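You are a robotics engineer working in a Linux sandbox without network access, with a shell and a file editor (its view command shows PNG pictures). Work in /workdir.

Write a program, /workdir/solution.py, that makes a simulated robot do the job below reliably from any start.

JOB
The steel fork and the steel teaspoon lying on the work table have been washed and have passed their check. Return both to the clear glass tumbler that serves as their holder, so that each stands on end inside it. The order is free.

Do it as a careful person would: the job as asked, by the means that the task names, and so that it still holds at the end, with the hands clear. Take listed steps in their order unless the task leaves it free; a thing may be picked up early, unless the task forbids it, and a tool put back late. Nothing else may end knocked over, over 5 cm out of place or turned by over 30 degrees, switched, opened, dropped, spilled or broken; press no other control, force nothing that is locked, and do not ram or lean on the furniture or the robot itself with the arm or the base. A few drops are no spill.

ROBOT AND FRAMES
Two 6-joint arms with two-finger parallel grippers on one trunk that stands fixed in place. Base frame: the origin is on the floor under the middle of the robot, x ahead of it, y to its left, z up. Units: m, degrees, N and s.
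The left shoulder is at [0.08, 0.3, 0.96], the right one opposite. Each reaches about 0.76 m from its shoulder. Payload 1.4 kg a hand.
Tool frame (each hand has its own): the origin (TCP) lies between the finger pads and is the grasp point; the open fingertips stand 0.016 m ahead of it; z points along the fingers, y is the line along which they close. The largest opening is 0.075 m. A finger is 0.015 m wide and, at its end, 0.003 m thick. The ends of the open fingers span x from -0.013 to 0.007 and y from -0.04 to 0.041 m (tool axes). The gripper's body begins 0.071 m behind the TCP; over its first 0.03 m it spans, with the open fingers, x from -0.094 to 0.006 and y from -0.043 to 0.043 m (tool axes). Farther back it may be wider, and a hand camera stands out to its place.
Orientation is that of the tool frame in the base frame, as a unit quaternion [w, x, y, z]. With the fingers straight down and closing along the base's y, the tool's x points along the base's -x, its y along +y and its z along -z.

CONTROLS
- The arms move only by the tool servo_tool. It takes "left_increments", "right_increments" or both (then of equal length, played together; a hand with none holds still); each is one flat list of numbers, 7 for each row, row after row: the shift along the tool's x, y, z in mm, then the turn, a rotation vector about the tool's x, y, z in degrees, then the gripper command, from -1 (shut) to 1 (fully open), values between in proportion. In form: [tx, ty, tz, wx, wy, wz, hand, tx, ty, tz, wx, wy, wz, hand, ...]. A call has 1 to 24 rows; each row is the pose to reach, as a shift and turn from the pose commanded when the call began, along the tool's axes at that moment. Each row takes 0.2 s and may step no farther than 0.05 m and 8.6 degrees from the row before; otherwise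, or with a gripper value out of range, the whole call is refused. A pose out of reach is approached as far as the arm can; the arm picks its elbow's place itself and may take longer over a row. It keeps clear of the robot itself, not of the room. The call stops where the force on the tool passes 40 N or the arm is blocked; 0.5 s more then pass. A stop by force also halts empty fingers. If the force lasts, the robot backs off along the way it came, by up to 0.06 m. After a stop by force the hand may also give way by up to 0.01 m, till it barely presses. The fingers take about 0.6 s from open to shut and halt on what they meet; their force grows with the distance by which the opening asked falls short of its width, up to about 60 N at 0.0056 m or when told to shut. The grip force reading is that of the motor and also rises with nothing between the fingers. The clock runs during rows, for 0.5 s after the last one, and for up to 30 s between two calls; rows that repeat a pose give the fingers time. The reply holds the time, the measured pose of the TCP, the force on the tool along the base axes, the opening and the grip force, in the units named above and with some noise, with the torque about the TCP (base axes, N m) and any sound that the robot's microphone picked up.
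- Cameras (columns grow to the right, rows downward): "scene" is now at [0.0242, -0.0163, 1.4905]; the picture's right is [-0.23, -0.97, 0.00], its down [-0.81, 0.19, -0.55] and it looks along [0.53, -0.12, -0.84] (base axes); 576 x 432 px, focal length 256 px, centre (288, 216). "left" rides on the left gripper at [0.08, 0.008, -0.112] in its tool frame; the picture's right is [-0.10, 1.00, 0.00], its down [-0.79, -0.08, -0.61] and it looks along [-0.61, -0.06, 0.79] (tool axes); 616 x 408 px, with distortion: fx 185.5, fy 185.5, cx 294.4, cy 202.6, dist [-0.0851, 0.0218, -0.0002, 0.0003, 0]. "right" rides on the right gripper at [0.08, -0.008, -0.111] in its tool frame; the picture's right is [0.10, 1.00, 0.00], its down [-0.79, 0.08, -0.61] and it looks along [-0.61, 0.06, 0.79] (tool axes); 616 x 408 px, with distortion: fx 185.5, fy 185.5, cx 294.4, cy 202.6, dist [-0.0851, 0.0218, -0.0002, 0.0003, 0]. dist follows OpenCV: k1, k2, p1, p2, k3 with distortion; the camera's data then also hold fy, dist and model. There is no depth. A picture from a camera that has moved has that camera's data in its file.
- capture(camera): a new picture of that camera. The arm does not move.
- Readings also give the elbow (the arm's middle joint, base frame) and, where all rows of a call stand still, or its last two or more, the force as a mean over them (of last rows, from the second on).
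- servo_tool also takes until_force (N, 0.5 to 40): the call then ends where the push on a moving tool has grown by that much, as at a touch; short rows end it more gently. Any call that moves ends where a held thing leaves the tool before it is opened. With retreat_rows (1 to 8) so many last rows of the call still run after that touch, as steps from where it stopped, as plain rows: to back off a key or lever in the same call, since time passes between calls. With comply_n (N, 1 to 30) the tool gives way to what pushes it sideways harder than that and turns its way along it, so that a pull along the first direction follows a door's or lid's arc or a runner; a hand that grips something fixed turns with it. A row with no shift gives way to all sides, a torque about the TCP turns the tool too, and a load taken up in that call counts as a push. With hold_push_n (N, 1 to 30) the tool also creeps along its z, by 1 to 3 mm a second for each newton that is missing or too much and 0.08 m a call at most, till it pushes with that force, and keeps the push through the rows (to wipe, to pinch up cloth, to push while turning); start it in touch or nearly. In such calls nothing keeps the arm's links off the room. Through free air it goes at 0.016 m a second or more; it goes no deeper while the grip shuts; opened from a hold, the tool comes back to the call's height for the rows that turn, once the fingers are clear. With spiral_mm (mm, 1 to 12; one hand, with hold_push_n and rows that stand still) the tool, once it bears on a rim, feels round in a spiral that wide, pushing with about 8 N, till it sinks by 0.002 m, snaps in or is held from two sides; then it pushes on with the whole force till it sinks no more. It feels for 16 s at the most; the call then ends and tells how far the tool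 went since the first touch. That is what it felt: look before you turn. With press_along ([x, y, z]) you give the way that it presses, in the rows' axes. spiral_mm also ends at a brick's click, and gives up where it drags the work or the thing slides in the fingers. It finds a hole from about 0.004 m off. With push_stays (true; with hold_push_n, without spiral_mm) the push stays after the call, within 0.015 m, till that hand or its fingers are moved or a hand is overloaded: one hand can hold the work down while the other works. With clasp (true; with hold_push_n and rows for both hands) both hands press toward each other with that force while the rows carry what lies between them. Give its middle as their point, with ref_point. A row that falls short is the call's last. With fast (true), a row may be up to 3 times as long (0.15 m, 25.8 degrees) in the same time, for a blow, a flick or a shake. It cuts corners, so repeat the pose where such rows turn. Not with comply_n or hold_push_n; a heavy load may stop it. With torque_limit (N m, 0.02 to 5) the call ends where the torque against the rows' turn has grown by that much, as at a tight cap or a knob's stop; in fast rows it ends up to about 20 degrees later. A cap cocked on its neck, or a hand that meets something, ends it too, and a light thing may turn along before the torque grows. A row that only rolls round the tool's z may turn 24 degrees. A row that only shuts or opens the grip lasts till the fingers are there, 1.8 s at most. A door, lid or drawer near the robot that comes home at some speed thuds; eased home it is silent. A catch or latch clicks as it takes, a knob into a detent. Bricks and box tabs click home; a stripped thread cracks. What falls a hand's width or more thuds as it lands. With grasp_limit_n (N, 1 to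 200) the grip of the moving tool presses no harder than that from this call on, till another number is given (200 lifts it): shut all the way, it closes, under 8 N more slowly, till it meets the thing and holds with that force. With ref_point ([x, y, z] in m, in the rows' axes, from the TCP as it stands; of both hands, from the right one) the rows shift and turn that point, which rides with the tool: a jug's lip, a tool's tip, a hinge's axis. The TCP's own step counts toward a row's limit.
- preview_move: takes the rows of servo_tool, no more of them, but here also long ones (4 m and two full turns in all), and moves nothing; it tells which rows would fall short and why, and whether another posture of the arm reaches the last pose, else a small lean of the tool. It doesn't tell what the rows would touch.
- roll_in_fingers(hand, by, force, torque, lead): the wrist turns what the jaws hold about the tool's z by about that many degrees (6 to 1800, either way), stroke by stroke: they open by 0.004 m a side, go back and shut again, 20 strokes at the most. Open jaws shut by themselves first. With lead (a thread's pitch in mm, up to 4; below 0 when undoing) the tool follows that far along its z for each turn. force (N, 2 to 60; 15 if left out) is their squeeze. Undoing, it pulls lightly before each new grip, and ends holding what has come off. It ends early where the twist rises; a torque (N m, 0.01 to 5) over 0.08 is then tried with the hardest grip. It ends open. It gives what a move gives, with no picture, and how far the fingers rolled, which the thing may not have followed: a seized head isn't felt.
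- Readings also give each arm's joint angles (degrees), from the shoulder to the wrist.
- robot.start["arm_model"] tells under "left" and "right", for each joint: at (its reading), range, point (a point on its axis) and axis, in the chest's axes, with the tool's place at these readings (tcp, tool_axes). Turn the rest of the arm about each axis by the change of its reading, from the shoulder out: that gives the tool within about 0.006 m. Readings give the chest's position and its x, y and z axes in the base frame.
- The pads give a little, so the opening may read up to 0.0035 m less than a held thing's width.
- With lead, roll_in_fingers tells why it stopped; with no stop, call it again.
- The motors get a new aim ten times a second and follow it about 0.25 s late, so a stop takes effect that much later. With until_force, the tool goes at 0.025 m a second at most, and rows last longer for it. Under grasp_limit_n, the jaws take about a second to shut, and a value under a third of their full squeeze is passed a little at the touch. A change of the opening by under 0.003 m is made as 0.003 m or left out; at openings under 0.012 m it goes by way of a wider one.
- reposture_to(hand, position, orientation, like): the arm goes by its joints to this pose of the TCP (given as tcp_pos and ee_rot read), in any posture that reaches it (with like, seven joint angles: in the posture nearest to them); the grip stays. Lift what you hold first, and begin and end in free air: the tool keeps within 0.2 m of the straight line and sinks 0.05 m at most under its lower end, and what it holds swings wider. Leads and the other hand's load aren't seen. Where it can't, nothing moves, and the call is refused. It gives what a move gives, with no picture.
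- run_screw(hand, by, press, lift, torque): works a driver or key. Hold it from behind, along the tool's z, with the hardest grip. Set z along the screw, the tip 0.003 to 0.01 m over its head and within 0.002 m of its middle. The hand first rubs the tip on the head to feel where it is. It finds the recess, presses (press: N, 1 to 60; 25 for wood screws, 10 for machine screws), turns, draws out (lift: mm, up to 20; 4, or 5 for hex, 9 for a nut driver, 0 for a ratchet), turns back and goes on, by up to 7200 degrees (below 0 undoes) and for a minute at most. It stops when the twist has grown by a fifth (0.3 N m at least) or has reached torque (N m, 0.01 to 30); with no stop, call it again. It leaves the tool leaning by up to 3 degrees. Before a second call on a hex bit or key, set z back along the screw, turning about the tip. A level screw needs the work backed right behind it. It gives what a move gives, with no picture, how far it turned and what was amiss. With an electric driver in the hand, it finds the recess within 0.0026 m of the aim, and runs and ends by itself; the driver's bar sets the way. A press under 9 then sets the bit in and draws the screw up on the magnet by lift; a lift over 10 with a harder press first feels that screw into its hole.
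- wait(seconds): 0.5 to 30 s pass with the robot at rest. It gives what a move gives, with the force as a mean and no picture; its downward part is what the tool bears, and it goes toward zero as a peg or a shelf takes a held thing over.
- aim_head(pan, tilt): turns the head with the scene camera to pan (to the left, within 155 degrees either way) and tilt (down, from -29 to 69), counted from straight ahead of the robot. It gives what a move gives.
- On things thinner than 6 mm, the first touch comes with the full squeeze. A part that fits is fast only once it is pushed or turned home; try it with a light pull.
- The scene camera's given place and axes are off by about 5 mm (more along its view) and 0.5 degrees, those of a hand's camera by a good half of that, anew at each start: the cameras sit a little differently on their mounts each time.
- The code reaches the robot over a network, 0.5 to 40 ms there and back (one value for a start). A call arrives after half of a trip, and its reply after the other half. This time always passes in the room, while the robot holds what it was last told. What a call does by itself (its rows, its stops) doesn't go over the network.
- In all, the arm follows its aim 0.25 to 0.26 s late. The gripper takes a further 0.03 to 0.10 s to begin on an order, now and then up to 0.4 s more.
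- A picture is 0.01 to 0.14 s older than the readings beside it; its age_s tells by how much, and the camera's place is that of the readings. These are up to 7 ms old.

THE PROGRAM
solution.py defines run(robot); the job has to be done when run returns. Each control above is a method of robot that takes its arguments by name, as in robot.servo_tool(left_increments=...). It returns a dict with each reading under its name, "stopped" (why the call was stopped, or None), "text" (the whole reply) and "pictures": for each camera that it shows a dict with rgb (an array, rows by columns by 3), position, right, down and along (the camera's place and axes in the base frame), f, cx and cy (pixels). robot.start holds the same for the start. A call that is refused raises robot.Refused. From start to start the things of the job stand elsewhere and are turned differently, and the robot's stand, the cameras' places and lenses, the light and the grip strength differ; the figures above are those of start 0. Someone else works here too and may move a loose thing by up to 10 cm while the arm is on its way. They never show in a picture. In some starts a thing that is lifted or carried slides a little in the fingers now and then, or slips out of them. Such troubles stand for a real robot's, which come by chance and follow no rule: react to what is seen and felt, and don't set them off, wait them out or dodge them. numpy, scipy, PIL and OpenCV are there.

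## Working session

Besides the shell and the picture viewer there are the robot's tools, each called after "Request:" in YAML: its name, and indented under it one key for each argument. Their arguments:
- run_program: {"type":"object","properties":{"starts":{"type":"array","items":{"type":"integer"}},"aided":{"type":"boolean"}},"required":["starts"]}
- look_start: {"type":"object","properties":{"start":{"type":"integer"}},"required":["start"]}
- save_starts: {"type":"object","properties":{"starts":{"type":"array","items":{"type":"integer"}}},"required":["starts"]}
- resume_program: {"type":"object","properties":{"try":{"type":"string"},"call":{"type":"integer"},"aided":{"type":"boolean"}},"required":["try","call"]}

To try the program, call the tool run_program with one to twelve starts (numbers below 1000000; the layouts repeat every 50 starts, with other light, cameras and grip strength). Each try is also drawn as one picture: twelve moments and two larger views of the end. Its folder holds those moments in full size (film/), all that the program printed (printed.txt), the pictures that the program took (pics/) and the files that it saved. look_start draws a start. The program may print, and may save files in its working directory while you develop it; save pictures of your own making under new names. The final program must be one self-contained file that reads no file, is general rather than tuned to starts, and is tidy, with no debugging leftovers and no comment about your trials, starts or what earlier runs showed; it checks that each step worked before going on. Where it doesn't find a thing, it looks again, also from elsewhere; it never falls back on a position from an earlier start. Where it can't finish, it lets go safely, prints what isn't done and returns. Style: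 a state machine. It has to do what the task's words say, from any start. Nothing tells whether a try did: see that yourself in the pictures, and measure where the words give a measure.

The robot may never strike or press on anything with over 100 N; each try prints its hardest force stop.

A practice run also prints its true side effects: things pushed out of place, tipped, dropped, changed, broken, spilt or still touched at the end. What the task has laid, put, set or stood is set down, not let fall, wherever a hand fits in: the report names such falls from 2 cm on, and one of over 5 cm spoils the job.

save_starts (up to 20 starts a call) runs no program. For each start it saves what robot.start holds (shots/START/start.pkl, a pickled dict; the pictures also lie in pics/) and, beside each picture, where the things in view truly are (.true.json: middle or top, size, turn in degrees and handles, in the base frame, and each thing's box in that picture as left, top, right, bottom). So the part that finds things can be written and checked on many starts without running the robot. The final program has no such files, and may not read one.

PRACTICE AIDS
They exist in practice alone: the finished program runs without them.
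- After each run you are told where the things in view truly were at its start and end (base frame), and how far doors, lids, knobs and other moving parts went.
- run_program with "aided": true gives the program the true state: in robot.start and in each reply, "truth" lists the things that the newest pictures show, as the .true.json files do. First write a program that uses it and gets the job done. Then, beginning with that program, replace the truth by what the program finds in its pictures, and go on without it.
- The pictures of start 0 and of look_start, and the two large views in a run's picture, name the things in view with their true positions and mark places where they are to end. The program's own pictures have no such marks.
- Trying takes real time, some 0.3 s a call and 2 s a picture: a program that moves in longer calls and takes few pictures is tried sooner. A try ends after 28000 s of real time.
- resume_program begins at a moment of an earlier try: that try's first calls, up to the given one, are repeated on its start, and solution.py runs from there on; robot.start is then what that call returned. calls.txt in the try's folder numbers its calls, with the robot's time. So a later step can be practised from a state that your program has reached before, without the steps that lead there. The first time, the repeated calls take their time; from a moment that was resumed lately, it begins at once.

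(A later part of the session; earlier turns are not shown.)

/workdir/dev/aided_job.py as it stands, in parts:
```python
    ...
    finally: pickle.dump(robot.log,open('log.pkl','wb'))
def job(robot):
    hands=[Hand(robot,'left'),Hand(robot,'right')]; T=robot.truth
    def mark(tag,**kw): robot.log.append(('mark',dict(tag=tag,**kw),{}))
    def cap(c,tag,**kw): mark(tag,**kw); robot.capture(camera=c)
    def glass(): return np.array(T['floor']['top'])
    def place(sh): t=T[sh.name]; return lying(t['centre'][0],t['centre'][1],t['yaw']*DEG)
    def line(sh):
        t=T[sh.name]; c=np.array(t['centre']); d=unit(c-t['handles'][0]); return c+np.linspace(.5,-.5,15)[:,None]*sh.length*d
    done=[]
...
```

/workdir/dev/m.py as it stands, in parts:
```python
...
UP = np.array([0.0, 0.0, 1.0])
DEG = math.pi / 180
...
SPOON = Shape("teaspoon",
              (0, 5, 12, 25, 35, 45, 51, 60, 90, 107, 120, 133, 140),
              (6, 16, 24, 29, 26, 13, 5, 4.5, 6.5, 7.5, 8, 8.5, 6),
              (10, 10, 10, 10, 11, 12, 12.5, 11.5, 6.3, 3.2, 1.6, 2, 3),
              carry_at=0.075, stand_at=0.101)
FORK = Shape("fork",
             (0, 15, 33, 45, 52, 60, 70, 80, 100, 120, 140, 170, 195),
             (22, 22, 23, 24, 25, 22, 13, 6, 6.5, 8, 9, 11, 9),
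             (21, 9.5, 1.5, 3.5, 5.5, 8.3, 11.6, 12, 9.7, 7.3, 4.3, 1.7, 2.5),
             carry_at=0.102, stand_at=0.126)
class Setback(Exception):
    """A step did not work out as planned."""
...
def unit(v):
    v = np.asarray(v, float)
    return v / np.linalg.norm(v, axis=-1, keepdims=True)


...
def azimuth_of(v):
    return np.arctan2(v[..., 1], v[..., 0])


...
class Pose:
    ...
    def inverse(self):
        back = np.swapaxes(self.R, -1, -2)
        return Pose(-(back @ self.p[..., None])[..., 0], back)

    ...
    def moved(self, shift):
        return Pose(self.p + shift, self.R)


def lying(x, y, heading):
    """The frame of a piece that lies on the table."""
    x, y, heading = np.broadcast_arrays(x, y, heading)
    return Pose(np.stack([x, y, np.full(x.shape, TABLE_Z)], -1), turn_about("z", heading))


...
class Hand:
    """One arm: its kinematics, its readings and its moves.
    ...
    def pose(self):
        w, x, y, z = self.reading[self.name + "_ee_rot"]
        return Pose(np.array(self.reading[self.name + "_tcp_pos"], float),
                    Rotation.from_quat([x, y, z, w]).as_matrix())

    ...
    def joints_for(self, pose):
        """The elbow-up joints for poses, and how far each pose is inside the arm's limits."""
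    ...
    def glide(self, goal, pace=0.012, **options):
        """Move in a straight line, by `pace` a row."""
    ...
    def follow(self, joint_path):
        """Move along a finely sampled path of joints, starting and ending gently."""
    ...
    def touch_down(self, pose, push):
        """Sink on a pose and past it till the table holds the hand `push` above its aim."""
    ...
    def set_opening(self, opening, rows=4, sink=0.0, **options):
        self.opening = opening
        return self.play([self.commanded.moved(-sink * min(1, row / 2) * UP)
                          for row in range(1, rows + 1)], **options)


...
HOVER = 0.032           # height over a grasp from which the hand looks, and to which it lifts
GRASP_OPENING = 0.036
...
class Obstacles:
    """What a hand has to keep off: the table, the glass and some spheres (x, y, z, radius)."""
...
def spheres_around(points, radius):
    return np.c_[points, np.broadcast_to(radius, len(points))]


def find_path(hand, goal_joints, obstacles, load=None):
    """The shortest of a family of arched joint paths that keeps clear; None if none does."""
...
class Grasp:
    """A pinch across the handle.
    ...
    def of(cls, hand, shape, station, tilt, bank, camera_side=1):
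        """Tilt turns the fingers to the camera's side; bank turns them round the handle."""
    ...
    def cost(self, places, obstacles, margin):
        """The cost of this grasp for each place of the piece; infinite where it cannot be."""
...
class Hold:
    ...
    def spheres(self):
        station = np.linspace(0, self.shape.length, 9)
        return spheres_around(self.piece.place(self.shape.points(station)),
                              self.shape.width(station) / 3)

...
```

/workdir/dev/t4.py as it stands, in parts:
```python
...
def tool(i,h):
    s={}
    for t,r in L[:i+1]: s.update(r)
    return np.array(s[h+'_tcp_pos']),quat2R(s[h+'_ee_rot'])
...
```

View /workdir/runs/009_start8/film.png

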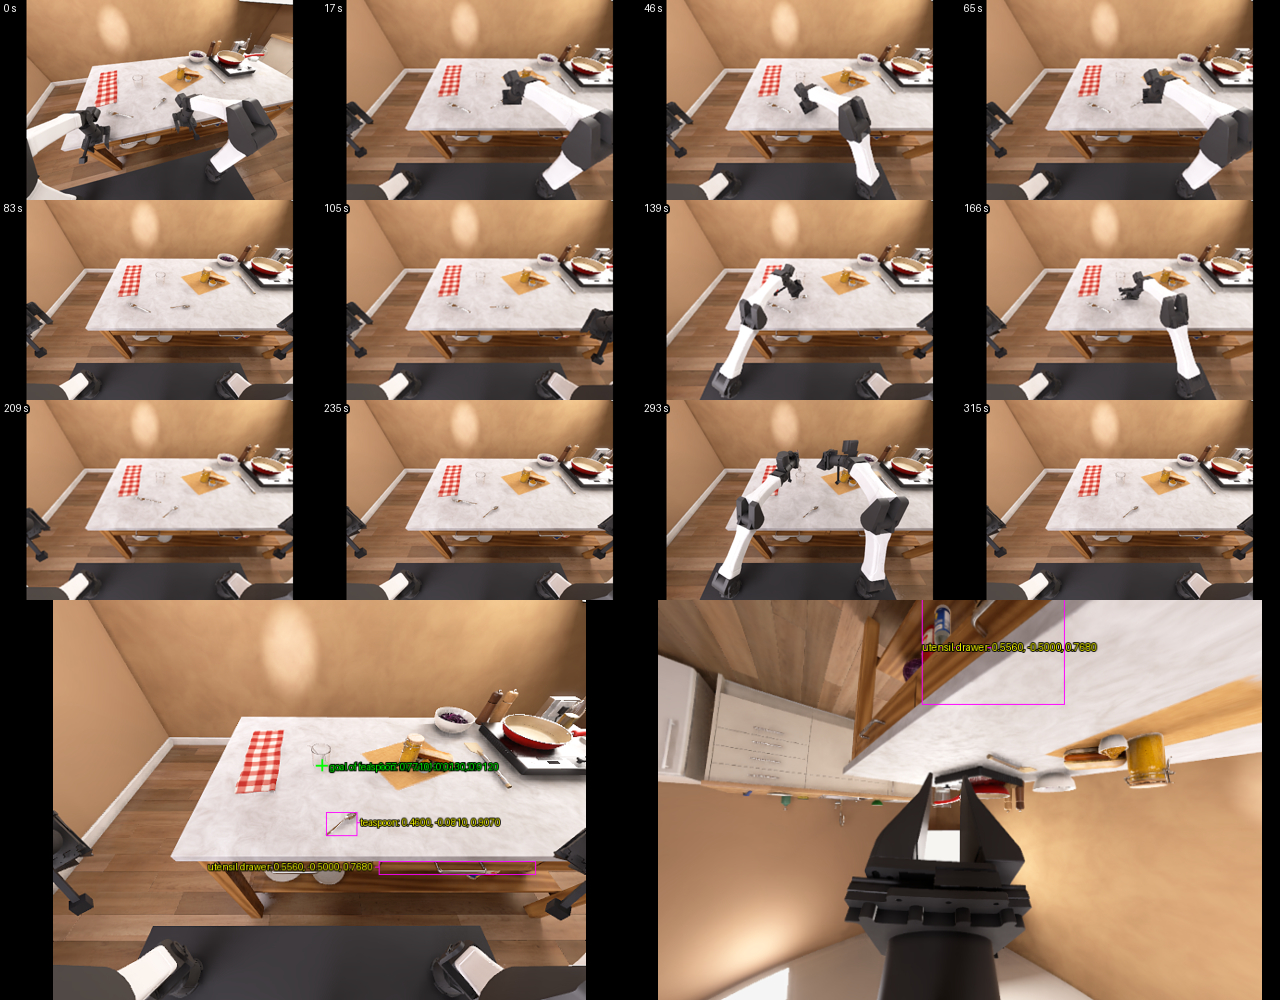

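```bash
cd /workdir && cat dev/core0.py dev/e3.py dev/e4.py; cat runs/007_start2/printed.txt | cut -c1-220; cat runs/008_start4/printed.txt | cut -c1-220
```

```text
import math, pickle
import cv2
import numpy as np
from scipy.spatial.transform import Rotation
np.set_printoptions(precision=4,suppress=True,linewidth=160)
UP=np.array([0,0,1.0]); TABLE=0.9
def unit(v):
    v=np.asarray(v,float); return v/np.linalg.norm(v,axis=-1,keepdims=True)
def rot(v): return Rotation.from_rotvec(v).as_matrix()
def rotvec(R): return Rotation.from_matrix(R).as_rotvec()
def frame(z,x):
    z=unit(z); x=np.array(x,float); x=unit(x-z*(x@z)); return np.c_[x,np.cross(z,x),z]
L1,L2,L3,BEND=0.264,0.2523,0.074,math.atan2(0.06,0.245); TOOL=np.array([0.044,0,0.166])
def forward(base,q):
    yaw,j2,j3,j4,sw,roll=(q[...,i,None] for i in range(6))
    er=np.cos(yaw)*[1,0,0]+np.sin(yaw)*[0,1,0]; et=np.cross(UP,er)
    link=lambda a: np.sin(a)*er+np.cos(a)*UP
    el=base+0.02*er+L1*link(j2); wr=el+L2*link(j2+j3-BEND); a=j2+j3+j4
    z=np.cos(sw)*link(a)+np.sin(sw)*et; x0=link(a+np.pi/2); x=np.cos(roll)*x0+np.sin(roll)*np.cross(z,x0)
    R=np.stack([x,np.cross(z,x),z],-1)
    return wr+L3*link(a)+R@TOOL,R
def inverse(base,P,R):
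    v=P-R@TOOL-base; yaw=np.arctan2(v[...,1],v[...,0]); r=np.hypot(v[...,0],v[...,1])
    er=np.stack([np.cos(yaw),np.sin(yaw),0*yaw],-1); et=np.cross(UP,er)
    z=R[...,2]; sw=np.arcsin(np.clip((z*et).sum(-1),-1,1)); pit=np.arctan2(-z[...,2],(z*er).sum(-1))
    r4=r-0.02-L3*np.cos(pit); h4=v[...,2]+L3*np.sin(pit); D=np.hypot(r4,h4)
    el=np.arccos(np.clip((D*D-L1*L1-L2*L2)/(2*L1*L2),-1,1)); j3=el+BEND
    j2=np.pi/2-np.arctan2(h4,r4)-np.arctan2(L2*np.sin(el),L1+L2*np.cos(el)); j4=pit+np.pi/2-j2-j3
    x0=-np.sin(pit)[...,None]*er-np.cos(pit)[...,None]*UP
    roll=np.arctan2((R[...,0]*np.cross(z,x0)).sum(-1),(R[...,0]*x0).sum(-1))
    return np.stack([yaw,j2,j3,j4,sw,roll],-1),L1+L2-D
LOG=[]
class Hand:
    def __init__(s,b,h):
        s.b=b;s.h=h;s.base=np.array([0.06,0.3 if h=='left' else -0.3,0.96]); s.g=1.0; s.cmd=s.pose()
    def pose(s):
        w,x,y,z=s.b.st[s.h+'_ee_rot']; return np.array(s.b.st[s.h+'_tcp_pos']),Rotation.from_quat([x,y,z,w]).as_matrix()
    def play(s,poses,tag='',**kw):
        for k in range(0,len(poses),24):
            p0,R0=s.cmd; rows=[]
            for p,R in poses[k:k+24]: rows+=[*(1000*R0.T@(p-p0)),*np.degrees(rotvec(R0.T@R)),s.g]
            r=s.b.take('move_'+s.h,s.b.r.servo_tool(**{s.h+'_increments':[float(x) for x in rows]},**kw))
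            s.cmd=(np.array(p),R); p1,R1=s.pose(); h=s.h
            print(tag,h[0],'t',r['time'],'p',p1,'err',(1000*(p1-p)).round(1),np.degrees(rotvec(R1@R.T)).round(1),'F',r[h+'_wrist_force'],'w',r[h+'_width'],r[h+'_finger_force'],r['stopped'],[(k,v) for k,v in r.items() if 'reach' in k or 'sound' in k or 'hear' in k])
            if r['stopped']: s.cmd=s.pose(); break
        return r
    def line(s,p,R=None,step=0.02,ang=6,hold=0,**kw):
        p0,R0=s.cmd; R=R0 if R is None else R; p=np.array(p,float); w=rotvec(R0.T@R)
        n=max(1,math.ceil(max(np.linalg.norm(p-p0)/step,np.degrees(np.linalg.norm(w))/ang)))
        return s.play([(p0+(p-p0)*t,R0@rot(w*t)) for t in list(np.arange(1,n+1)/n)+[1]*hold],**kw)
    def joint(s,p=None,R=None,q=None,lift=0,**kw):
        q0,_=inverse(s.base,*s.cmd)
        if q is None:
            q,sl=inverse(s.base,np.array(p,float),R); print('   q',np.degrees(q).round(0),'slack',round(sl,3))
        t=np.linspace(0,1,200)[:,None]; Q=q0+(q-q0)*t; Q[:,1]-=np.radians(lift)*np.sin(np.pi*t[:,0])
        P,Rs=forward(s.base,Q)
        d=np.maximum(np.linalg.norm(np.diff(P,axis=0),axis=1)/0.035,np.degrees(np.linalg.norm(rotvec(Rs[1:]@Rs[:-1].transpose(0,2,1)),axis=1))/7)
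        c=np.r_[0,np.cumsum(d)]; n=max(1,math.ceil(c[-1])); ii=np.searchsorted(c,np.arange(1,n+1)/n*c[-1]-1e-9).clip(0,199)
        return s.play([(P[i],Rs[i]) for i in ii],**kw)
    def grip(s,w,n=3,**kw):
        s.g=float(np.clip(w/0.075*2-1,-1,1)); return s.play([s.cmd]*n,tag='grip',**kw)
class B:
    def __init__(s,robot):
        s.r=robot; s.st=robot.start; s.truth={}; s.take('start',robot.start)
        s.L=Hand(s,'left'); s.R=Hand(s,'right')
    def take(s,tag,r):
        s.st={**s.st,**r}; LOG.append((tag,r))
        for t in r.get('truth',[]):
            if 'centre' in t: s.truth[t['name']]=t
            elif t['name']=='tumbler': s.tum=np.array(t['top'])
        return r
    def cap(s,c): return s.take('cap_'+c,s.r.capture(camera=c))
    def save(s): pickle.dump(LOG,open('log.pkl','wb'))
    def show(s,n): t=s.truth[n]; print('   TRUE',n,t['centre'],t['yaw'],t['tilt'],t['foot_top_z'],t['handles'],t['size'])
import io,contextlib
def run(robot):
    b=B(robot); out=[]
    with contextlib.redirect_stdout(io.StringIO()) as buf:
      for H,sg in ((b.L,1),(b.R,-1)):
        if H.cmd[0][2]<1: H.line(H.cmd[0]+[-0.01,0,0.1])
        H.joint(q=np.radians([50*sg,-25,110,50,0,0]))
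      b.take('head',robot.aim_head(pan=0,tilt=48)); b.cap('scene')
      for name,H,sg,Ln,offs in (('teaspoon',b.R,-1,0.14,(0.089,0.098,0.107)),('fork',b.L,1,0.195,(0.105,0.12,0.135))):
        first=True
        for off in offs:
         for al,F in ((0,200),(0,20),(15,200),(15,20),(-20,20)):
          f=b.truth[name]; a=np.radians(f['yaw']); d=np.array([np.cos(a),np.sin(a),0]); c=np.array(f['centre'])
          R=frame([0,0,-1],d)@rot([0,np.radians(al),0]); g=np.r_[c[:2],TABLE]-(off-Ln/2)*d-0.016*R[:,2]+0.007*abs(np.sin(np.radians(al)))*UP
          q,sl=inverse(H.base,g+0.02*UP,R)
          if sl<0.003 or abs(q[3])>1.53 or abs(q[5])>2.05: out.append(f'{name} {off} {al} skip'); continue
          H.g=-0.1
          H.joint(g+0.025*UP,R,lift=10 if first else 0); first=False
          H.line(g-0.012*UP,step=0.008); zc=H.pose()[0][2]-g[2]
          r=H.grip(0,6,grasp_limit_n=F); w=r[H.h+'_width']; ff=r[H.h+'_finger_force']
          def rel():
              t=b.truth[name]; P,RR=H.pose(); return f"{(1000*RR.T@(np.array(t['centre'])-P)).round(0)} {t['tilt']} {t['foot_top_z']}"
          s=f'{name} off {off} al {al} F {F} zc {1000*zc:.1f} w {w} ff {ff} tilt {b.truth[name]["tilt"]}'
          r=H.line(g+0.025*UP,step=0.008); s+=' | '+rel()
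          if not r['stopped']:
              er=unit((g-H.base)*[1,1,0]); r=H.joint(np.r_[g[:2],1.08],frame(er-np.tan(np.radians(al))*UP,-UP)); s+=' | '+rel()
          if not r['stopped']:
              r=H.joint(g+0.025*UP,R); s+=' | '+rel()
          s+=' '+str(r['stopped'])[:60]
          out.append(s)
          if not r['stopped']: H.line(g-0.003*UP,step=0.01)
          H.grip(0.035,grasp_limit_n=200); H.line(H.cmd[0]+0.025*UP)
        H.joint(q=np.radians([50*sg,-25,110,50,0,0]),lift=10)
    open('full.txt','w').write(buf.getvalue())
    print('\n'.join(out))
    b.save()
import io,contextlib
def run(robot):
    b=B(robot)
    with contextlib.redirect_stdout(io.StringIO()) as buf:
      for H,sg in ((b.L,1),(b.R,-1)):
        if H.cmd[0][2]<1: H.line(H.cmd[0]+[-0.01,0,0.1])
        H.joint(q=np.radians([50*sg,-25,110,50,0,0]))
      b.take('head',robot.aim_head(pan=0,tilt=48)); b.cap('scene')
      for name,H,sg in (('teaspoon',b.R,-1),('fork',b.L,1)):
          f=b.truth[name]; a=np.radians(f['yaw']); d=np.array([np.cos(a),np.sin(a),0]); c=np.array(f['centre'])
          n=np.cross(UP,d); n*=np.sign(n[0])
          R=frame(n-0.15*UP,-UP); cam=np.r_[c[:2],0.945]-0.13*n; P=cam-R@[0.08,0,-0.112]
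          H.joint(P+0.06*UP,R,lift=5); H.line(P); b.cap(H.h); H.line(P+0.06*UP)
          R=frame(-UP+0.0*d,d); H.joint(np.r_[c[:2],0.96],R); b.cap(H.h)
          H.joint(q=np.radians([50*sg,-25,110,50,0,0]),lift=10)
      H=b.R; n=unit((b.tum-H.base)*[1,1,0]); R=frame(n,-UP); cam=np.r_[b.tum[:2],0.965]-0.19*n; P=cam-R@[0.08,0,-0.112]
      H.joint(P+0.06*UP,R,lift=5); H.line(P); b.cap(H.h); H.line(P+0.06*UP)
    open('full.txt','w').write(buf.getvalue())
    b.save()
teaspoon off 0.089 al 0 F 200 zc 1.0 w 0.0065 ff 52.8 tilt 13 | [20. -1. 10.] 16 [0.916, 0.939] | [41. -6. 13.] 89 [0.965, 1.106] | [22. -2.  9.] 16 [0.92, 0.943] None
teaspoon off 0.089 al 0 F 20 zc 1.1 w 0.0065 ff 39.2 tilt 20 | [20. -2. 10.] 23 [0.914, 0.94] | [41. -6. 12.] 90 [0.967, 1.108] | [21. -2.  9.] 23 [0.919, 0.945] None
teaspoon off 0.089 al 15 F 200 zc -1.1 w 0.0068 ff 53.1 tilt 4 | [19.  1. 16.] 7 [0.918, 0.935] | [38. -4. 22.] 88 [0.965, 1.106] | [21. -0. 16.] 6 [0.923, 0.942] None
teaspoon off 0.089 al 15 F 20 zc -1.0 w 0.0068 ff 40.9 tilt 10 | [19. -0. 15.] 14 [0.916, 0.937] | [37. -5. 21.] 89 [0.965, 1.106] | [20. -1. 15.] 13 [0.921, 0.944] None
teaspoon off 0.089 al -20 F 20 zc 2.2 w 0.0019 ff 22.5 tilt 92 | [14. -4.  3.] 94 [0.913, 0.956] | [37. -7.  1.] 100 [0.971, 1.113] | [14. -4.  3.] 94 [0.913, 0.957] None
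teaspoon off 0.098 al 0 F 200 zc 0.3 w 0.0068 ff 53.0 tilt 4 | [29. -1. 10.] 7 [0.918, 0.937] | [48. -5. 13.] 88 [0.959, 1.099] | [30. -2. 10.] 6 [0.923, 0.941] None
teaspoon off 0.098 al 0 F 20 zc 0.4 w 0.0071 ff 35.9 tilt 1 | [29. -2.  9.] 3 [0.919, 0.936] | [48. -5. 13.] 88 [0.96, 1.1] | [29. -2.  9.] 3 [0.924, 0.94] None
teaspoon off 0.098 al 15 F 200 zc -2.1 w 0.0068 ff 52.5 tilt 14 | [29. -1. 17.] 16 [0.917, 0.939] | [45. -5. 24.] 90 [0.957, 1.097] | [29. -0. 17.] 15 [0.921, 0.946] None
teaspoon off 0.098 al 15 F 20 zc -2.2 w 0.0068 ff 36.9 tilt 21 | [30. -1. 17.] 24 [0.918, 0.943] | [47. -5. 24.] 90 [0.956, 1.097] | [31. -1. 17.] 24 [0.92, 0.947] None
teaspoon off 0.098 al -20 F 20 zc 2.7 w 0.0068 ff 44.2 tilt 3 | [27. -4.  4.] 1 [0.921, 0.936] | [47. -4.  1.] 88 [0.964, 1.104] | [27. -5.  4.] 1 [0.922, 0.938] None
teaspoon off 0.107 al 0 F 200 zc 0.3 w 0.0074 ff 52.8 tilt 1 | [38. -1.  9.] 1 [0.923, 0.939] | [55. -3. 12.] 88 [0.952, 1.092] | [38. -2.  8.] 1 [0.925, 0.94] None
teaspoon off 0.107 al 0 F 20 zc 0.3 w 0.0077 ff 41.3 tilt 1 | [38. -1.  9.] 3 [0.92, 0.937] | [57. -6. 13.] 88 [0.95, 1.09] | [40. -2.  9.] 2 [0.925, 0.941] None
teaspoon off 0.107 al 15 F 200 zc -2.6 w 0.0071 ff 53.3 tilt 7 | [37.  1. 19.] 10 [0.918, 0.937] | [54. -4. 26.] 89 [0.949, 1.089] | [38.  0. 19.] 9 [0.923, 0.944] None
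teaspoon off 0.107 al 15 F 20 zc -2.5 w 0.0074 ff 36.6 tilt 14 | [38.  0. 19.] 16 [0.919, 0.941] | [54. -5. 26.] 90 [0.949, 1.089] | [39. -0. 18.] 15 [0.922, 0.946] None
teaspoon off 0.107 al -20 F 20 zc 2.5 w 0.0074 ff 16.7 tilt 19 | [35. -7.  1.] 94 [0.906, 0.948] | [53. -7. -4.] 101 [0.955, 1.097] | [32. -7. -3.] 92 [0.906, 0.963] None
fork off 0.105 al 0 F 200 zc 1.0 w 0.0071 ff 52.8 tilt 0 | [ 7. -0.  5.] 3 [0.923, 0.948] | [27.  3. 13.] 87 [0.95, 1.145] | [10.  1.  6.] 3 [0.924, 0.949] None
fork off 0.105 al 0 F 20 zc 1.0 w 0.0071 ff 39.4 tilt 0 | [ 6. -0.  6.] 2 [0.926, 0.95] | [25.  2. 14.] 87 [0.95, 1.146] | [9. 1. 6.] 3 [0.924, 0.948] None
fork off 0.105 al 15 F 200 zc -0.3 w 0.0071 ff 53.1 tilt 0 | [ 7. -1.  9.] 2 [0.918, 0.942] | [22.  2. 17.] 88 [0.95, 1.147] | [9. 0. 9.] 2 [0.923, 0.95] None
fork off 0.105 al 15 F 20 zc -0.8 w 0.0071 ff 37.0 tilt 0 | [ 8. -1.  9.] 3 [0.919, 0.943] | [22.  2. 17.] 87 [0.95, 1.146] | [9. 0. 9.] 2 [0.923, 0.95] None
fork off 0.105 al -20 F 20 zc 1.5 w 0.0068 ff 41.0 tilt 0 | [3. 0. 8.] 1 [0.925, 0.948] | [27.  1. 12.] 86 [0.954, 1.15] | [3. 0. 7.] 2 [0.923, 0.948] None
fork off 0.12 al 0 F 200 zc 0.6 w 0.0077 ff 53.0 tilt 0 | [21.  0.  6.] 2 [0.923, 0.947] | [38.  2. 14.] 87 [0.938, 1.134] | [22.  1.  6.] 2 [0.925, 0.95] None
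fork off 0.12 al 0 F 20 zc 0.6 w 0.0077 ff 38.3 tilt 0 | [21.  1.  6.] 2 [0.924, 0.948] | [38.  2. 13.] 87 [0.937, 1.133] | [22.  1.  6.] 2 [0.923, 0.949] None
fork off 0.12 al 15 F 200 zc -1.3 w 0.0077 ff 53.0 tilt 0 | [22. -1. 12.] 3 [0.92, 0.943] | [35.  1. 20.] 87 [0.937, 1.133] | [23. -1. 12.] 3 [0.923, 0.95] None
fork off 0.12 al 15 F 20 zc -1.3 w 0.0084 ff 16.9 tilt 0 | [23. -2. 12.] 3 [0.92, 0.943] | [36.  2. 21.] 88 [0.936, 1.132] | [24. -1. 12.] 3 [0.923, 0.951] None
fork off 0.12 al -20 F 20 zc 1.5 w 0.0077 ff 37.9 tilt 1 | [17.  0.  2.] 2 [0.923, 0.949] | [39. -0.  6.] 86 [0.941, 1.137] | [18. -0.  1.] 3 [0.924, 0.952] None
fork off 0.135 al 0 F 200 zc 0.3 w 0.0087 ff 53.1 tilt 0 | [36.  1.  6.] 2 [0.923, 0.946] | [53.  1. 13.] 87 [0.923, 1.119] | [38.  0.  5.] 2 [0.926, 0.949] None
fork off 0.135 al 0 F 20 zc 0.5 w 0.0093 ff 16.5 tilt 0 | [37.  0.  7.] 3 [0.92, 0.949] | [53.  1. 12.] 86 [0.923, 1.119] | [38.  0.  5.] 3 [0.924, 0.95] None
fork off 0.135 al 15 F 200 zc -1.5 w 0.0087 ff 53.3 tilt 0 | [37. -1. 15.] 3 [0.922, 0.946] | [50.  1. 24.] 87 [0.923, 1.119] | [39. -1. 15.] 2 [0.925, 0.95] None
fork off 0.135 al 15 F 20 zc -1.6 w 0.009 ff 21.2 tilt 0 | [38. -2. 16.] 3 [0.921, 0.945] | [51.  0. 23.] 86 [0.922, 1.119] | [39. -2. 14.] 3 [0.926, 0.952] None
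fork off 0.135 al -20 F 20 zc 1.3 w 0.0087 ff 16.3 tilt 0 | [31.  1. -3.] 3 [0.923, 0.948] | [50. -0. -1.] 82 [0.93, 1.126] | [29. -0. -7.] 6 [0.919, 0.961] None
```

```bash
cd /workdir && python3 - <<'E'
import pickle
for s in (0,8,18):
    L=pickle.load(open(f'runs/009_start{s}/log.pkl','rb'))
    n=0
    for k,kw,r in L:
        if k in('mark','start'): continue
        n+=1
        if r.get('stopped'):
            print(s,n,r['text'][:1500]); print('---')
            break
E
sed -n 45,60p runs/009_start0/calls_log.txt | cut -c1-300;  sed -n 100,126p runs/009_start18/calls_log.txt | cut -c1-300
```

```text
0 53 time: 73.3
left_tcp_pos: [0.4404, 0.0185, 0.9442]
left_ee_rot: [0.017, -0.572, 0.817, -0.068]
left_wrist_force: [0.5, -0.1, -0.6]
left_ft_torque: [0.01, -0.01, -0.01]
left_width: 0.0
left_finger_force: 30.3
left_joint angles: [30.8, 36.7, 0.0, 65.2, 70.3, 88.6, 100.9]
left_elbow: [0.2131, 0.209, 1.172]
right_tcp_pos: [0.2448, -0.5181, 1.0781]
right_ee_rot: [0.349, 0.389, 0.837, -0.163]
right_wrist_force: [0.7, 0.0, -0.2]
right_ft_torque: [0.03, -0.01, 0.01]
right_width: 0.0238
right_finger_force: 0.1
right_joint angles: [-49.6, -25.5, 0.0, 110.7, 49.4, 90.2, 0.1]
right_elbow: [-0.0011, -0.2288, 1.198]
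left joints allow a turn about the tool's z of: [90.0, -10.0]
chest position: [0.0001, 0.0001, 0.9599]
chest axes: [[1.0, 0.0, 0.0], [0.0, 1.0, 0.0], [0.0, 0.0, 1.0]]
head pan, tilt: [0.0, 48.0]
stopped in row 6 (left hand): the held thing left the tool; the commanded pose is now the measured one
---
8 62 time: 98.1
left_tcp_pos: [0.2438, 0.5179, 1.0789]
left_ee_rot: [0.347, -0.392, 0.837, 0.161]
left_wrist_force: [0.3, 1.4, 0.8]
left_ft_torque: [0.01, 0.01, -0.02]
left_width: 0.0749
left_finger_force: 0.1
left_joint angles: [-49.9, -25.3, 0.0, 110.2, 50.1, 90.0, 0.3]
left_elbow: [-0.0002, 0.2292, 1.199]
right_tcp_pos: [0.4971, -0.12, 0.9519]
right_ee_rot: [-0.035, 0.72, -0.689, 0.068]
right_wrist_force: [-0.1, -1.2, -0.8]
right_ft_torque: [0.0, -0.03, 0.03]
right_width: 0.0
right_finger_force: 44.0
right_joint angles: [29.4, 48.2, 0.0, 43.6, 82.0, 96.4, -63.5]
right_elbow: [0.249, -0.1941, 1.1361]
right joints allow a turn about the tool's z of: [20.0, -50.0]
chest position: [-0.0001, -0.0001, 0.9599]
chest axes: [[1.0, 0.0, 0.0], [0.0, 1.0, 0.0], [0.0, 0.0, 1.0]]
head pan, tilt: [0.0, 48.0]
stopped in row 6 (right hand): the held thing left the tool; the commanded pose is now the measured one
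---
18 36 time: 57.6
left_tcp_pos: [0.2434, 0.5195, 1.0803]
left_ee_rot: [0.345, -0.392, 0.837, 0.162]
left_wrist_force: [0.1, -0.8, 0.7]
left_ft_torque: [0.01, -0.01, 0.02]
left_width: 0.075
left_finger_force: 0.1
left_joint angles: [-50.1, -24.8, 0.0, 109.5, 50.4, 90.1, 0.0]
left_elbow: [0.0019, 0.231, 1.1999]
right_tcp_pos: [0.5462, -0.1276, 1.0042]
right_ee_rot: [-0.256, 0.687, -0.646, 0.211]
right_wrist_force: [-0.4, 0.4, -0.3]
right_ft_torque: [0.0, -0.02, 0.02]
right_width: 0.0
right_finger_force: 43.3
right_joint angles: [28.2, 25.6, 0.0, 78.9, 38.7, 103.0, -69.7]
right_elbow: [0.178, -0.237, 1.198]
right joints allow a turn about the tool's z of: [190.0, -40.0]
chest position: [-0.0001, -0.0, 0.96]
chest axes: [[1.0, 0.0, 0.0], [0.0, 1.0, 0.0], [0.0, 0.0, 1.0]]
head pan, tilt: [0.0, 48.0]
stopped in row 11 (right hand): the held thing left the tool; the commanded pose is now the measured one
---
45 capture {'camera': 'left'}
46 left 4 66.3 [0.4415, 0.017, 0.9254] [2.1, -0.4, 1.9] 0.036 0.0 None [] [('f', [0.432, -0.012, 0.911], -110.0, 0, [0.9, 0.922]), ('t', [0.623, -0.173, 0.967], -167.0, 54, [0.906, 1.029])] [0.61, -0.175, 0.912]
47 left 1 67.1 [0.4418, 0.0167, 0.9229] [1.1, 0.1, 1.6] 0.036 0.0 None [] [('f', [0.432, -0.012, 0.911], -110.0, 0, [0.9, 0.922]), ('t', [0.623, -0.173, 0.967], -167.0, 54, [0.906, 1.029])] [0.61, -0.175, 0.912]
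48 left 1 67.8 [0.4423, 0.0162, 0.92] [-0.3, 0.7, 0.9] 0.036 0.0 None [] [('f', [0.432, -0.012, 0.911], -110.0, 0, [0.9, 0.922]), ('t', [0.623, -0.173, 0.967], -167.0, 54, [0.906, 1.029])] [0.61, -0.175, 0.912]
49 left 1 68.6 [0.4421, 0.0163, 0.9165] [1.1, 0.3, 2.3] 0.036 0.1 None [] [('f', [0.432, -0.012, 0.911], -110.0, 0, [0.9, 0.922]), ('t', [0.623, -0.173, 0.967], -167.0, 54, [0.906, 1.029])] [0.61, -0.175, 0.912]
50 left 1 69.3 [0.4421, 0.0162, 0.9164] [2.2, -1.4, 5.0] 0.036 0.1 None [] [('f', [0.432, -0.012, 0.911], -110.0, 0, [0.9, 0.922]), ('t', [0.623, -0.173, 0.967], -167.0, 54, [0.906, 1.029])] [0.61, -0.175, 0.912]
51 capture {'camera': 'left'}
52 left 6 71.1 [0.441, 0.0161, 0.9137] [0.4, -0.8, 3.7] 0.0078 42.6 None [] [('f', [0.433, -0.012, 0.911], -110.0, 0, [0.9, 0.922]), ('t', [0.623, -0.173, 0.967], -167.0, 54, [0.906, 1.029])] [0.61, -0.175, 0.912]
53 left 6 73.3 [0.4404, 0.0185, 0.9442] [0.5, -0.1, -0.6] 0.0 30.3 stopped in row 6 (left hand): the held thing left the tool; the commanded pose is now the measured one [] [('f', [0.435, -0.01, 0.911], -112.0, 0, [0.9, 0.922]), ('t', [0.623, -0.173, 0.967], -167.0, 54, [0.906, 1.029])] [0.61, -0.17
54 left 4 74.8 [0.4404, 0.0184, 0.9443] [0.0, -0.1, 0.1] 0.036 0.1 None [] [('f', [0.435, -0.01, 0.911], -112.0, 0, [0.9, 0.922]), ('t', [0.623, -0.173, 0.967], -167.0, 54, [0.906, 1.029])] [0.61, -0.175, 0.912]
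55 left 21 79.6 [0.2412, 0.5157, 1.0768] [-0.1, -3.0, -3.0] 0.036 0.1 None [] [('f', [0.435, -0.01, 0.911], -112.0, 0, [0.9, 0.922]), ('t', [0.623, -0.173, 0.967], -167.0, 54, [0.906, 1.029])] [0.61, -0.175, 0.912]
56 capture {'camera': 'scene'}
57 left 21 86.1 [0.4449, 0.0195, 0.9477] [3.3, -1.4, 1.6] 0.036 0.0 None [] [('f', [0.435, -0.01, 0.911], -112.0, 0, [0.9, 0.922]), ('t', [0.623, -0.173, 0.967], -167.0, 54, [0.906, 1.029])] [0.61, -0.175, 0.912]
58 capture {'camera': 'left'}
59 left 4 87.5 [0.4454, 0.0181, 0.9243] [2.5, 0.0, 2.3] 0.036 0.0 None [] [('f', [0.435, -0.01, 0.911], -112.0, 0, [0.9, 0.922]), ('t', [0.623, -0.173, 0.967], -167.0, 54, [0.906, 1.029])] [0.61, -0.175, 0.912]
60 left 1 88.3 [0.4457, 0.0184, 0.9205] [1.9, -1.1, 2.8] 0.036 0.2 None [] [('f', [0.435, -0.01, 0.911], -112.0, 0, [0.9, 0.922]), ('t', [0.623, -0.173, 0.967], -167.0, 54, [0.906, 1.029])] [0.61, -0.175, 0.912]
100 capture {'camera': 'left'}
101 left 4 157.1 [0.5792, 0.1217, 0.9189] [7.9, -4.1, 3.4] 0.0359 0.1 None [] [('f', [0.59, 0.122, 0.911], 13.0, 0, [0.9, 0.922]), ('t', [0.74, -0.089, 0.977], -19.0, 114, [0.909, 1.045])] [0.768, -0.087, 0.912]
102 left 1 157.8 [0.579, 0.1213, 0.9186] [-0.2, 0.7, 2.6] 0.0359 0.1 None [] [('f', [0.59, 0.122, 0.911], 13.0, 0, [0.9, 0.922]), ('t', [0.74, -0.089, 0.977], -19.0, 114, [0.909, 1.045])] [0.768, -0.087, 0.912]
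103 left 1 158.5 [0.5791, 0.1216, 0.9185] [6.5, -3.6, 4.7] 0.0359 0.0 None [] [('f', [0.59, 0.122, 0.911], 13.0, 0, [0.9, 0.922]), ('t', [0.74, -0.089, 0.977], -19.0, 114, [0.909, 1.045])] [0.768, -0.087, 0.912]
104 left 1 159.2 [0.5795, 0.1219, 0.9182] [7.1, -2.6, 6.3] 0.0359 0.0 None [] [('f', [0.59, 0.122, 0.911], 13.0, 0, [0.9, 0.922]), ('t', [0.74, -0.089, 0.977], -19.0, 114, [0.909, 1.045])] [0.768, -0.087, 0.912]
105 left 1 160.0 [0.5795, 0.122, 0.9179] [5.8, -2.9, 6.4] 0.0359 0.1 None [] [('f', [0.59, 0.122, 0.911], 13.0, 0, [0.9, 0.922]), ('t', [0.74, -0.089, 0.977], -19.0, 114, [0.909, 1.045])] [0.768, -0.087, 0.912]
106 capture {'camera': 'left'}
107 left 6 162.9 [0.5828, 0.1191, 0.9176] [0.6, -1.6, 3.8] 0.0062 45.2 None [] [('f', [0.59, 0.122, 0.911], 13.0, 0, [0.9, 0.922]), ('t', [0.74, -0.089, 0.977], -19.0, 114, [0.909, 1.045])] [0.768, -0.087, 0.912]
108 left 6 165.0 [0.5807, 0.1199, 0.9545] [1.4, 0.2, 0.5] 0.0 0.0 stopped in row 6 (left hand): the held thing left the tool; the commanded pose is now the measured one [] [('f', [0.585, 0.122, 0.911], 13.0, 0, [0.9, 0.922]), ('t', [0.74, -0.089, 0.977], -19.0, 114, [0.909, 1.045])] [0.768, -0.087, 
109 left 4 166.7 [0.5807, 0.1199, 0.9544] [1.4, 1.7, -0.3] 0.0361 0.1 None [] [('f', [0.585, 0.122, 0.911], 13.0, 0, [0.9, 0.922]), ('t', [0.74, -0.089, 0.977], -19.0, 114, [0.909, 1.045])] [0.768, -0.087, 0.912]
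110 left 21 171.5 [0.2434, 0.5164, 1.0748] [-1.6, -3.8, -4.1] 0.0361 0.0 None [] [('f', [0.585, 0.122, 0.911], 13.0, 0, [0.9, 0.922]), ('t', [0.74, -0.089, 0.977], -19.0, 114, [0.909, 1.045])] [0.768, -0.087, 0.912]
111 capture {'camera': 'scene'}
112 left 21 179.0 [0.5777, 0.1208, 0.9536] [-11.6, 6.1, -3.3] 0.0361 0.0 None [] [('f', [0.585, 0.122, 0.911], 13.0, 0, [0.9, 0.922]), ('t', [0.74, -0.089, 0.977], -19.0, 114, [0.909, 1.045])] [0.768, -0.087, 0.912]
113 capture {'camera': 'left'}
114 left 4 180.3 [0.5752, 0.1213, 0.9193] [9.7, -4.1, 5.1] 0.0359 0.0 None [] [('f', [0.585, 0.122, 0.911], 13.0, 0, [0.9, 0.922]), ('t', [0.74, -0.089, 0.977], -19.0, 114, [0.909, 1.045])] [0.768, -0.087, 0.912]
115 left 1 181.0 [0.575, 0.1209, 0.9192] [11.6, -5.1, 4.7] 0.0359 0.1 None [] [('f', [0.585, 0.122, 0.911], 13.0, 0, [0.9, 0.922]), ('t', [0.74, -0.089, 0.977], -19.0, 114, [0.909, 1.045])] [0.768, -0.087, 0.912]
116 left 1 181.8 [0.575, 0.1211, 0.9188] [7.0, -2.1, 3.8] 0.0359 0.1 None [] [('f', [0.585, 0.122, 0.911], 13.0, 0, [0.9, 0.922]), ('t', [0.74, -0.089, 0.977], -19.0, 114, [0.909, 1.045])] [0.768, -0.087, 0.912]
117 left 1 182.5 [0.5752, 0.1212, 0.9183] [5.2, -2.3, 5.4] 0.0359 0.1 None [] [('f', [0.585, 0.122, 0.911], 13.0, 0, [0.9, 0.922]), ('t', [0.74, -0.089, 0.977], -19.0, 114, [0.909, 1.045])] [0.768, -0.087, 0.912]
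118 left 1 183.2 [0.5752, 0.1213, 0.918] [5.3, -1.6, 7.5] 0.0359 0.0 None [] [('f', [0.585, 0.122, 0.911], 13.0, 0, [0.9, 0.922]), ('t', [0.74, -0.089, 0.977], -19.0, 114, [0.909, 1.045])] [0.768, -0.087, 0.912]
119 capture {'camera': 'left'}
120 left 6 186.1 [0.5794, 0.1186, 0.9176] [2.0, -1.5, 4.2] 0.0062 47.0 None [] [('f', [0.586, 0.12, 0.911], 13.0, 0, [0.9, 0.922]), ('t', [0.74, -0.089, 0.977], -19.0, 114, [0.909, 1.045])] [0.768, -0.087, 0.912]
121 left 6 188.0 [0.5755, 0.1193, 0.9513] [-12.3, 5.7, -3.9] 0.0062 46.8 None [] [('f', [0.582, 0.121, 0.944], 13.0, 1, [0.931, 0.957]), ('t', [0.74, -0.089, 0.977], -19.0, 114, [0.909, 1.045])] [0.768, -0.087, 0.912]
122 capture {'camera': 'left'}
123 left 10 190.2 [0.5535, 0.037, 0.966] [-0.5, -1.1, 0.5] 0.0 43.3 stopped in row 7 (left hand): the held thing left the tool; the commanded pose is now the measured one [] [('f', [0.565, 0.034, 0.902], -10.0, 175, [0.882, 0.922]), ('t', [0.74, -0.089, 0.977], -19.0, 114, [0.909, 1.045])] [0.768, -
124 left 4 191.7 [0.5534, 0.0368, 0.9661] [-3.3, 2.3, -3.0] 0.0239 0.0 None [] [('f', [0.565, 0.034, 0.902], -10.0, 175, [0.882, 0.922]), ('t', [0.74, -0.089, 0.977], -19.0, 114, [0.909, 1.045])] [0.768, -0.087, 0.912]
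125 left 5 193.2 [0.5135, 0.0069, 0.9548] [0.7, -0.5, 0.4] 0.0239 0.1 None [] [('f', [0.565, 0.034, 0.902], -10.0, 175, [0.882, 0.922]), ('t', [0.74, -0.089, 0.977], -19.0, 114, [0.909, 1.045])] [0.768, -0.087, 0.912]
126 left 23 198.4 [0.244, 0.5179, 1.075] [-1.0, -3.6, -5.1] 0.0239 0.1 None [] [('f', [0.565, 0.034, 0.902], -10.0, 175, [0.882, 0.922]), ('t', [0.74, -0.089, 0.977], -19.0, 114, [0.909, 1.045])] [0.768, -0.087, 0.912]
```

```bash
cd /workdir && python3 - <<'E'
s=open('dev/aided_job.py').read()
open('dev/spy.py','w').write(s[:s.index('def job(robot)')])
E
cat > dev/harness.py <<'E'
class Rig:
    def __init__(s,robot):
        s.robot=robot; s.hands=[Hand(robot,'left'),Hand(robot,'right')]; s.T=robot.truth
        for h in s.hands:
            if h.pose.p[2]<0.97: h.glide(h.commanded.moved(np.array([-0.01,0,0.99-h.pose.p[2]])),pace=0.02)
            s.go(h,h.parked,None)
        robot.aim_head(pan=0,tilt=48); robot.capture(camera='scene')
    def glass(s): return np.array(s.T['floor']['top'])
    def place(s,sh): t=s.T[sh.name]; return lying(t['centre'][0],t['centre'][1],t['yaw']*DEG)
    def line(s,sh):
        t=s.T[sh.name]; c=np.array(t['centre']); d=unit(c-t['handles'][0]); return c+np.linspace(.5,-.5,15)[:,None]*sh.length*d
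    def obst(s,sh): return Obstacles(s.glass(),np.concatenate([spheres_around(s.line(o),0.012) for o in (SPOON,FORK) if o is not sh]))
    def go(s,h,q,sh,hold=None):
        p=find_path(h,q,s.obst(sh),hold.spheres() if hold else None)
        if p is None: raise Setback('no path')
        return h.follow(p)
E
cat > dev/e5.py <<'E'
def job(robot):
    R=Rig(robot); T=R.T; sh=FORK; h=R.hands[0]; home=lying(0.47,0.17,-30*DEG)
    res={}
    for it in range(30):
        F=(200,30,15)[it%3]
        pl=R.place(sh); ob=R.obst(sh)
        gs=[Grasp.of(h,sh,0.11,t*DEG,b*DEG,sd) for t in (-20,-10,0,10,20) for b in (0,-10,10,-20,20) for sd in (1,-1)]
        c=[g.cost(pl[None],ob,0.001)[0]+g.cost(home[None],ob,0.001)[0] for g in gs]
        if min(c)==np.inf: print('stuck',pl.p); break
        g=gs[int(np.argmin(c))]; tgt=pl@g.tool; h.opening=GRASP_OPENING
        R.go(h,h.joints_for(tgt.moved(HOVER*UP))[0],sh)
        h.touch_down(tgt.moved(g.open_dip*UP),0.010); h.set_opening(0,rows=6,sink=g.open_dip,grasp_limit_n=F); w=h.gap
        t0=h.reading['time']; tg=home@g.tool
        st=h.glide(tgt.moved(HOVER*UP),pace=0.008)
        st=st or h.glide(tg.moved(0.06*UP)) or h.glide(tg.moved(0.06*UP+[0,0.05,0])) or h.glide(tg.moved(HOVER*UP))
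        print(it,F,'w',w,'tilt',T[sh.name]['tilt'],'lost' if st else 'ok','%.1f'%(h.reading['time']-t0))
        if not st: h.touch_down(tg,0.006)
        h.set_opening(0.03,grasp_limit_n=200); h.glide(h.commanded.moved(0.03*UP))
E
cat dev/m.py dev/spy.py dev/harness.py dev/e5.py > solution.py
```

```text
(no output)
```

Request:
run_program:
  starts: [8]
  aided: true

```text
start 8: the program ran to its end; ended at 588 s after 476 calls; force stops 0; side effects: none; picture: runs/010_start8/film.png
truly, at the start (base frame, m): fork middle [0.496, 0.142, 0.911], turned 66.0 degrees; tumbler top [0.771, -0.013, 0.912], turned 14.0 degrees; teaspoon middle [0.532, -0.141, 0.907], turned -55.0 degrees; cutlery drawer middle [0.556, 0.077, 0.768], slid to 0.0 (shut 0.0, open 0.34); utensil drawer middle [0.556, -0.5, 0.768], slid to 0.0 (shut 0.0, open 0.34)
truly, at the end (base frame, m): fork middle [0.47, 0.175, 0.911], turned -30.0 degrees; tumbler top [0.771, -0.013, 0.912], turned 14.0 degrees; teaspoon middle [0.532, -0.141, 0.907], turned -55.0 degrees; cutlery drawer middle [0.556, 0.077, 0.768], slid to 0.0 (shut 0.0, open 0.34); tumbler middle [0.771, -0.013, 0.946], turned 14.0 degrees; red checked tea towel middle [0.84, 0.256, 0.901], its own corners [[0.602, 0.324, 0.901], [0.604, 0.319, 0.903], [1.061, 0.34, 0.903], [1.063, 0.342, 0.901]], 54% lying open
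truly, parts that move: cutlery drawer slides from 0 (shut) to 340 (open) mm: 0 at the start, 0 to 0 on the way, 0 at the end; utensil drawer slides from 0 (shut) to 340 (open) mm: 0 at the start, 0 to 0 on the way, 0 at the end
0 200 w 0.0065 tilt 4 ok 10.1
1 30 w 0.0073 tilt 1 ok 5.8
2 15 w 0.0073 tilt 1 ok 6.0
   !! 64 stopped in row 3 (left hand): the held thing left the tool; the commanded pose is now the measured one None []
3 200 w 0.007 tilt 0 lost 3.6
4 30 w 0.007 tilt 1 ok 6.1
5 15 w 0.0073 tilt 1 ok 5.8
   !! 110 stopped in row 3 (left hand): the held thing left the tool; the commanded pose is now the measured one None []
6 200 w 0.007 tilt 0 lost 3.2
7 30 w 0.007 tilt 1 ok 5.9
   !! 137 stopped in row 6 (left hand): the held thing left the tool; the commanded pose is now the measured one None []
8 15 w 0.0073 tilt 0 lost 1.9
9 200 w 0.007 tilt 1 ok 5.8
10 30 w 0.007 tilt 1 ok 5.9
11 15 w 0.007 tilt 1 ok 5.9
12 200 w 0.007 tilt 1 ok 5.9
13 30 w 0.007 tilt 1 ok 5.9
14 15 w 0.0073 tilt 1 ok 5.9
15 200 w 0.007 tilt 1 ok 5.8
16 30 w 0.007 tilt 1 ok 5.8
17 15 w 0.0073 tilt 1 ok 5.9
18 200 w 0.007 tilt 1 ok 5.9
19 30 w 0.007 tilt 1 ok 5.9
20 15 w 0.0073 tilt 1 ok 5.9
   !! 352 stopped in row 1 (left hand): the held thing left the tool; the commanded pose is now the measured one None []
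21 200 w 0.007 tilt 0 lost 2.7
22 30 w 0.007 tilt 1 ok 5.8
23 15 w 0.0075 tilt 4 ok 5.8
24 200 w 0.007 tilt 1 ok 5.9
25 30 w 0.007 tilt 1 ok 5.9
   !! 430 stopped in row 6 (left hand): the held thing left the tool; the commanded pose is now the measured one None []
26 15 w 0.0073 tilt 0 lost 2.1
27 200 w 0.007 tilt 1 ok 5.9
   !! 457 stopped in row 6 (left hand): the held thing left the tool; the commanded pose is now the measured one None []
28 30 w 0.007 tilt 0 lost 2.2
29 15 w 0.0073 tilt 1 ok 5.9
```

```bash
cd /workdir && cat > dev/e6.py <<'E'
def job(robot):
    R=Rig(robot); T=R.T; sh=SPOON; h=R.hands[1]; home=lying(0.47,-0.22,10*DEG)
    def cycle(g,off,push=0.010,F=30,op=GRASP_OPENING):
        pl=R.place(sh); tgt=(pl@g.tool).moved(off*pl.R[:,1]); h.opening=op; t0=T[sh.name]['tilt']
        R.go(h,h.joints_for(tgt.moved(0.02*UP))[0],sh)
        h.touch_down(tgt.moved(g.open_dip*UP),push); h.set_opening(0,rows=5,sink=g.open_dip,grasp_limit_n=F); w=h.gap
        st=h.glide(tgt.moved(0.02*UP),pace=0.008); t=T[sh.name]; w2=h.gap; tilt=t['tilt']; rel=h.pose.R.T@(t['centre']-(h.pose@g.tool.inverse()).place(np.array([[0,0,0.007]]))[0])
        good=not st and w2>0.003
        if good:
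            tg=home@g.tool
            if np.linalg.norm(pl.p-home.p)>0.02 or abs(azimuth_of(pl.R[:,0])-10*DEG)>0.2: R.go(h,h.joints_for(tg.moved(0.02*UP))[0],sh)
            else: tg=tgt
            h.glide(tg.moved(-0.003*UP),pace=0.008)
        elif w2>0.0005: h.glide(tgt.moved(0.003*UP),pace=0.008)
        h.set_opening(0.03,rows=3,grasp_limit_n=200); h.glide(h.commanded.moved(0.02*UP))
        return good,f'pre {t0} w {w2*1000:.1f} tilt {tilt} rel {(rel*1000).round(0)}'
    def rehome():
        for k in range(3):
            pl=R.place(sh); ob=R.obst(sh)
            gs=[Grasp.of(h,sh,0.075,t*DEG,b*DEG,sd) for t in (-20,-10,0,10,20) for b in (0,-10,10,-20,20) for sd in (1,-1)]
            c=[g.cost(pl[None],ob,0.001)[0]+g.cost(home[None],ob,0.001)[0] for g in gs]
            if min(c)==np.inf: raise Setback('stuck')
            if cycle(gs[int(np.argmin(c))],0)[0]: return
    rehome()
    for stn in (0.088,0.095,0.101):
      for t in (-5,10,22):
        for b,off in ((0,0),(0,0.006),(0,-0.006),(8,0),(-8,0)):
            if T[sh.name]['tilt']>60: print('flipped'); return
            g=Grasp.of(h,sh,stn,t*DEG,b*DEG)
            if g.cost(R.place(sh)[None],R.obst(sh),0.001)[0]==np.inf: rehome()
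            good,s=cycle(g,off); print(stn,t,b,off,'OK ' if good else 'BAD',s)
E
cat dev/m.py dev/spy.py dev/harness.py dev/e6.py > solution.py
```

```text
(no output)
```

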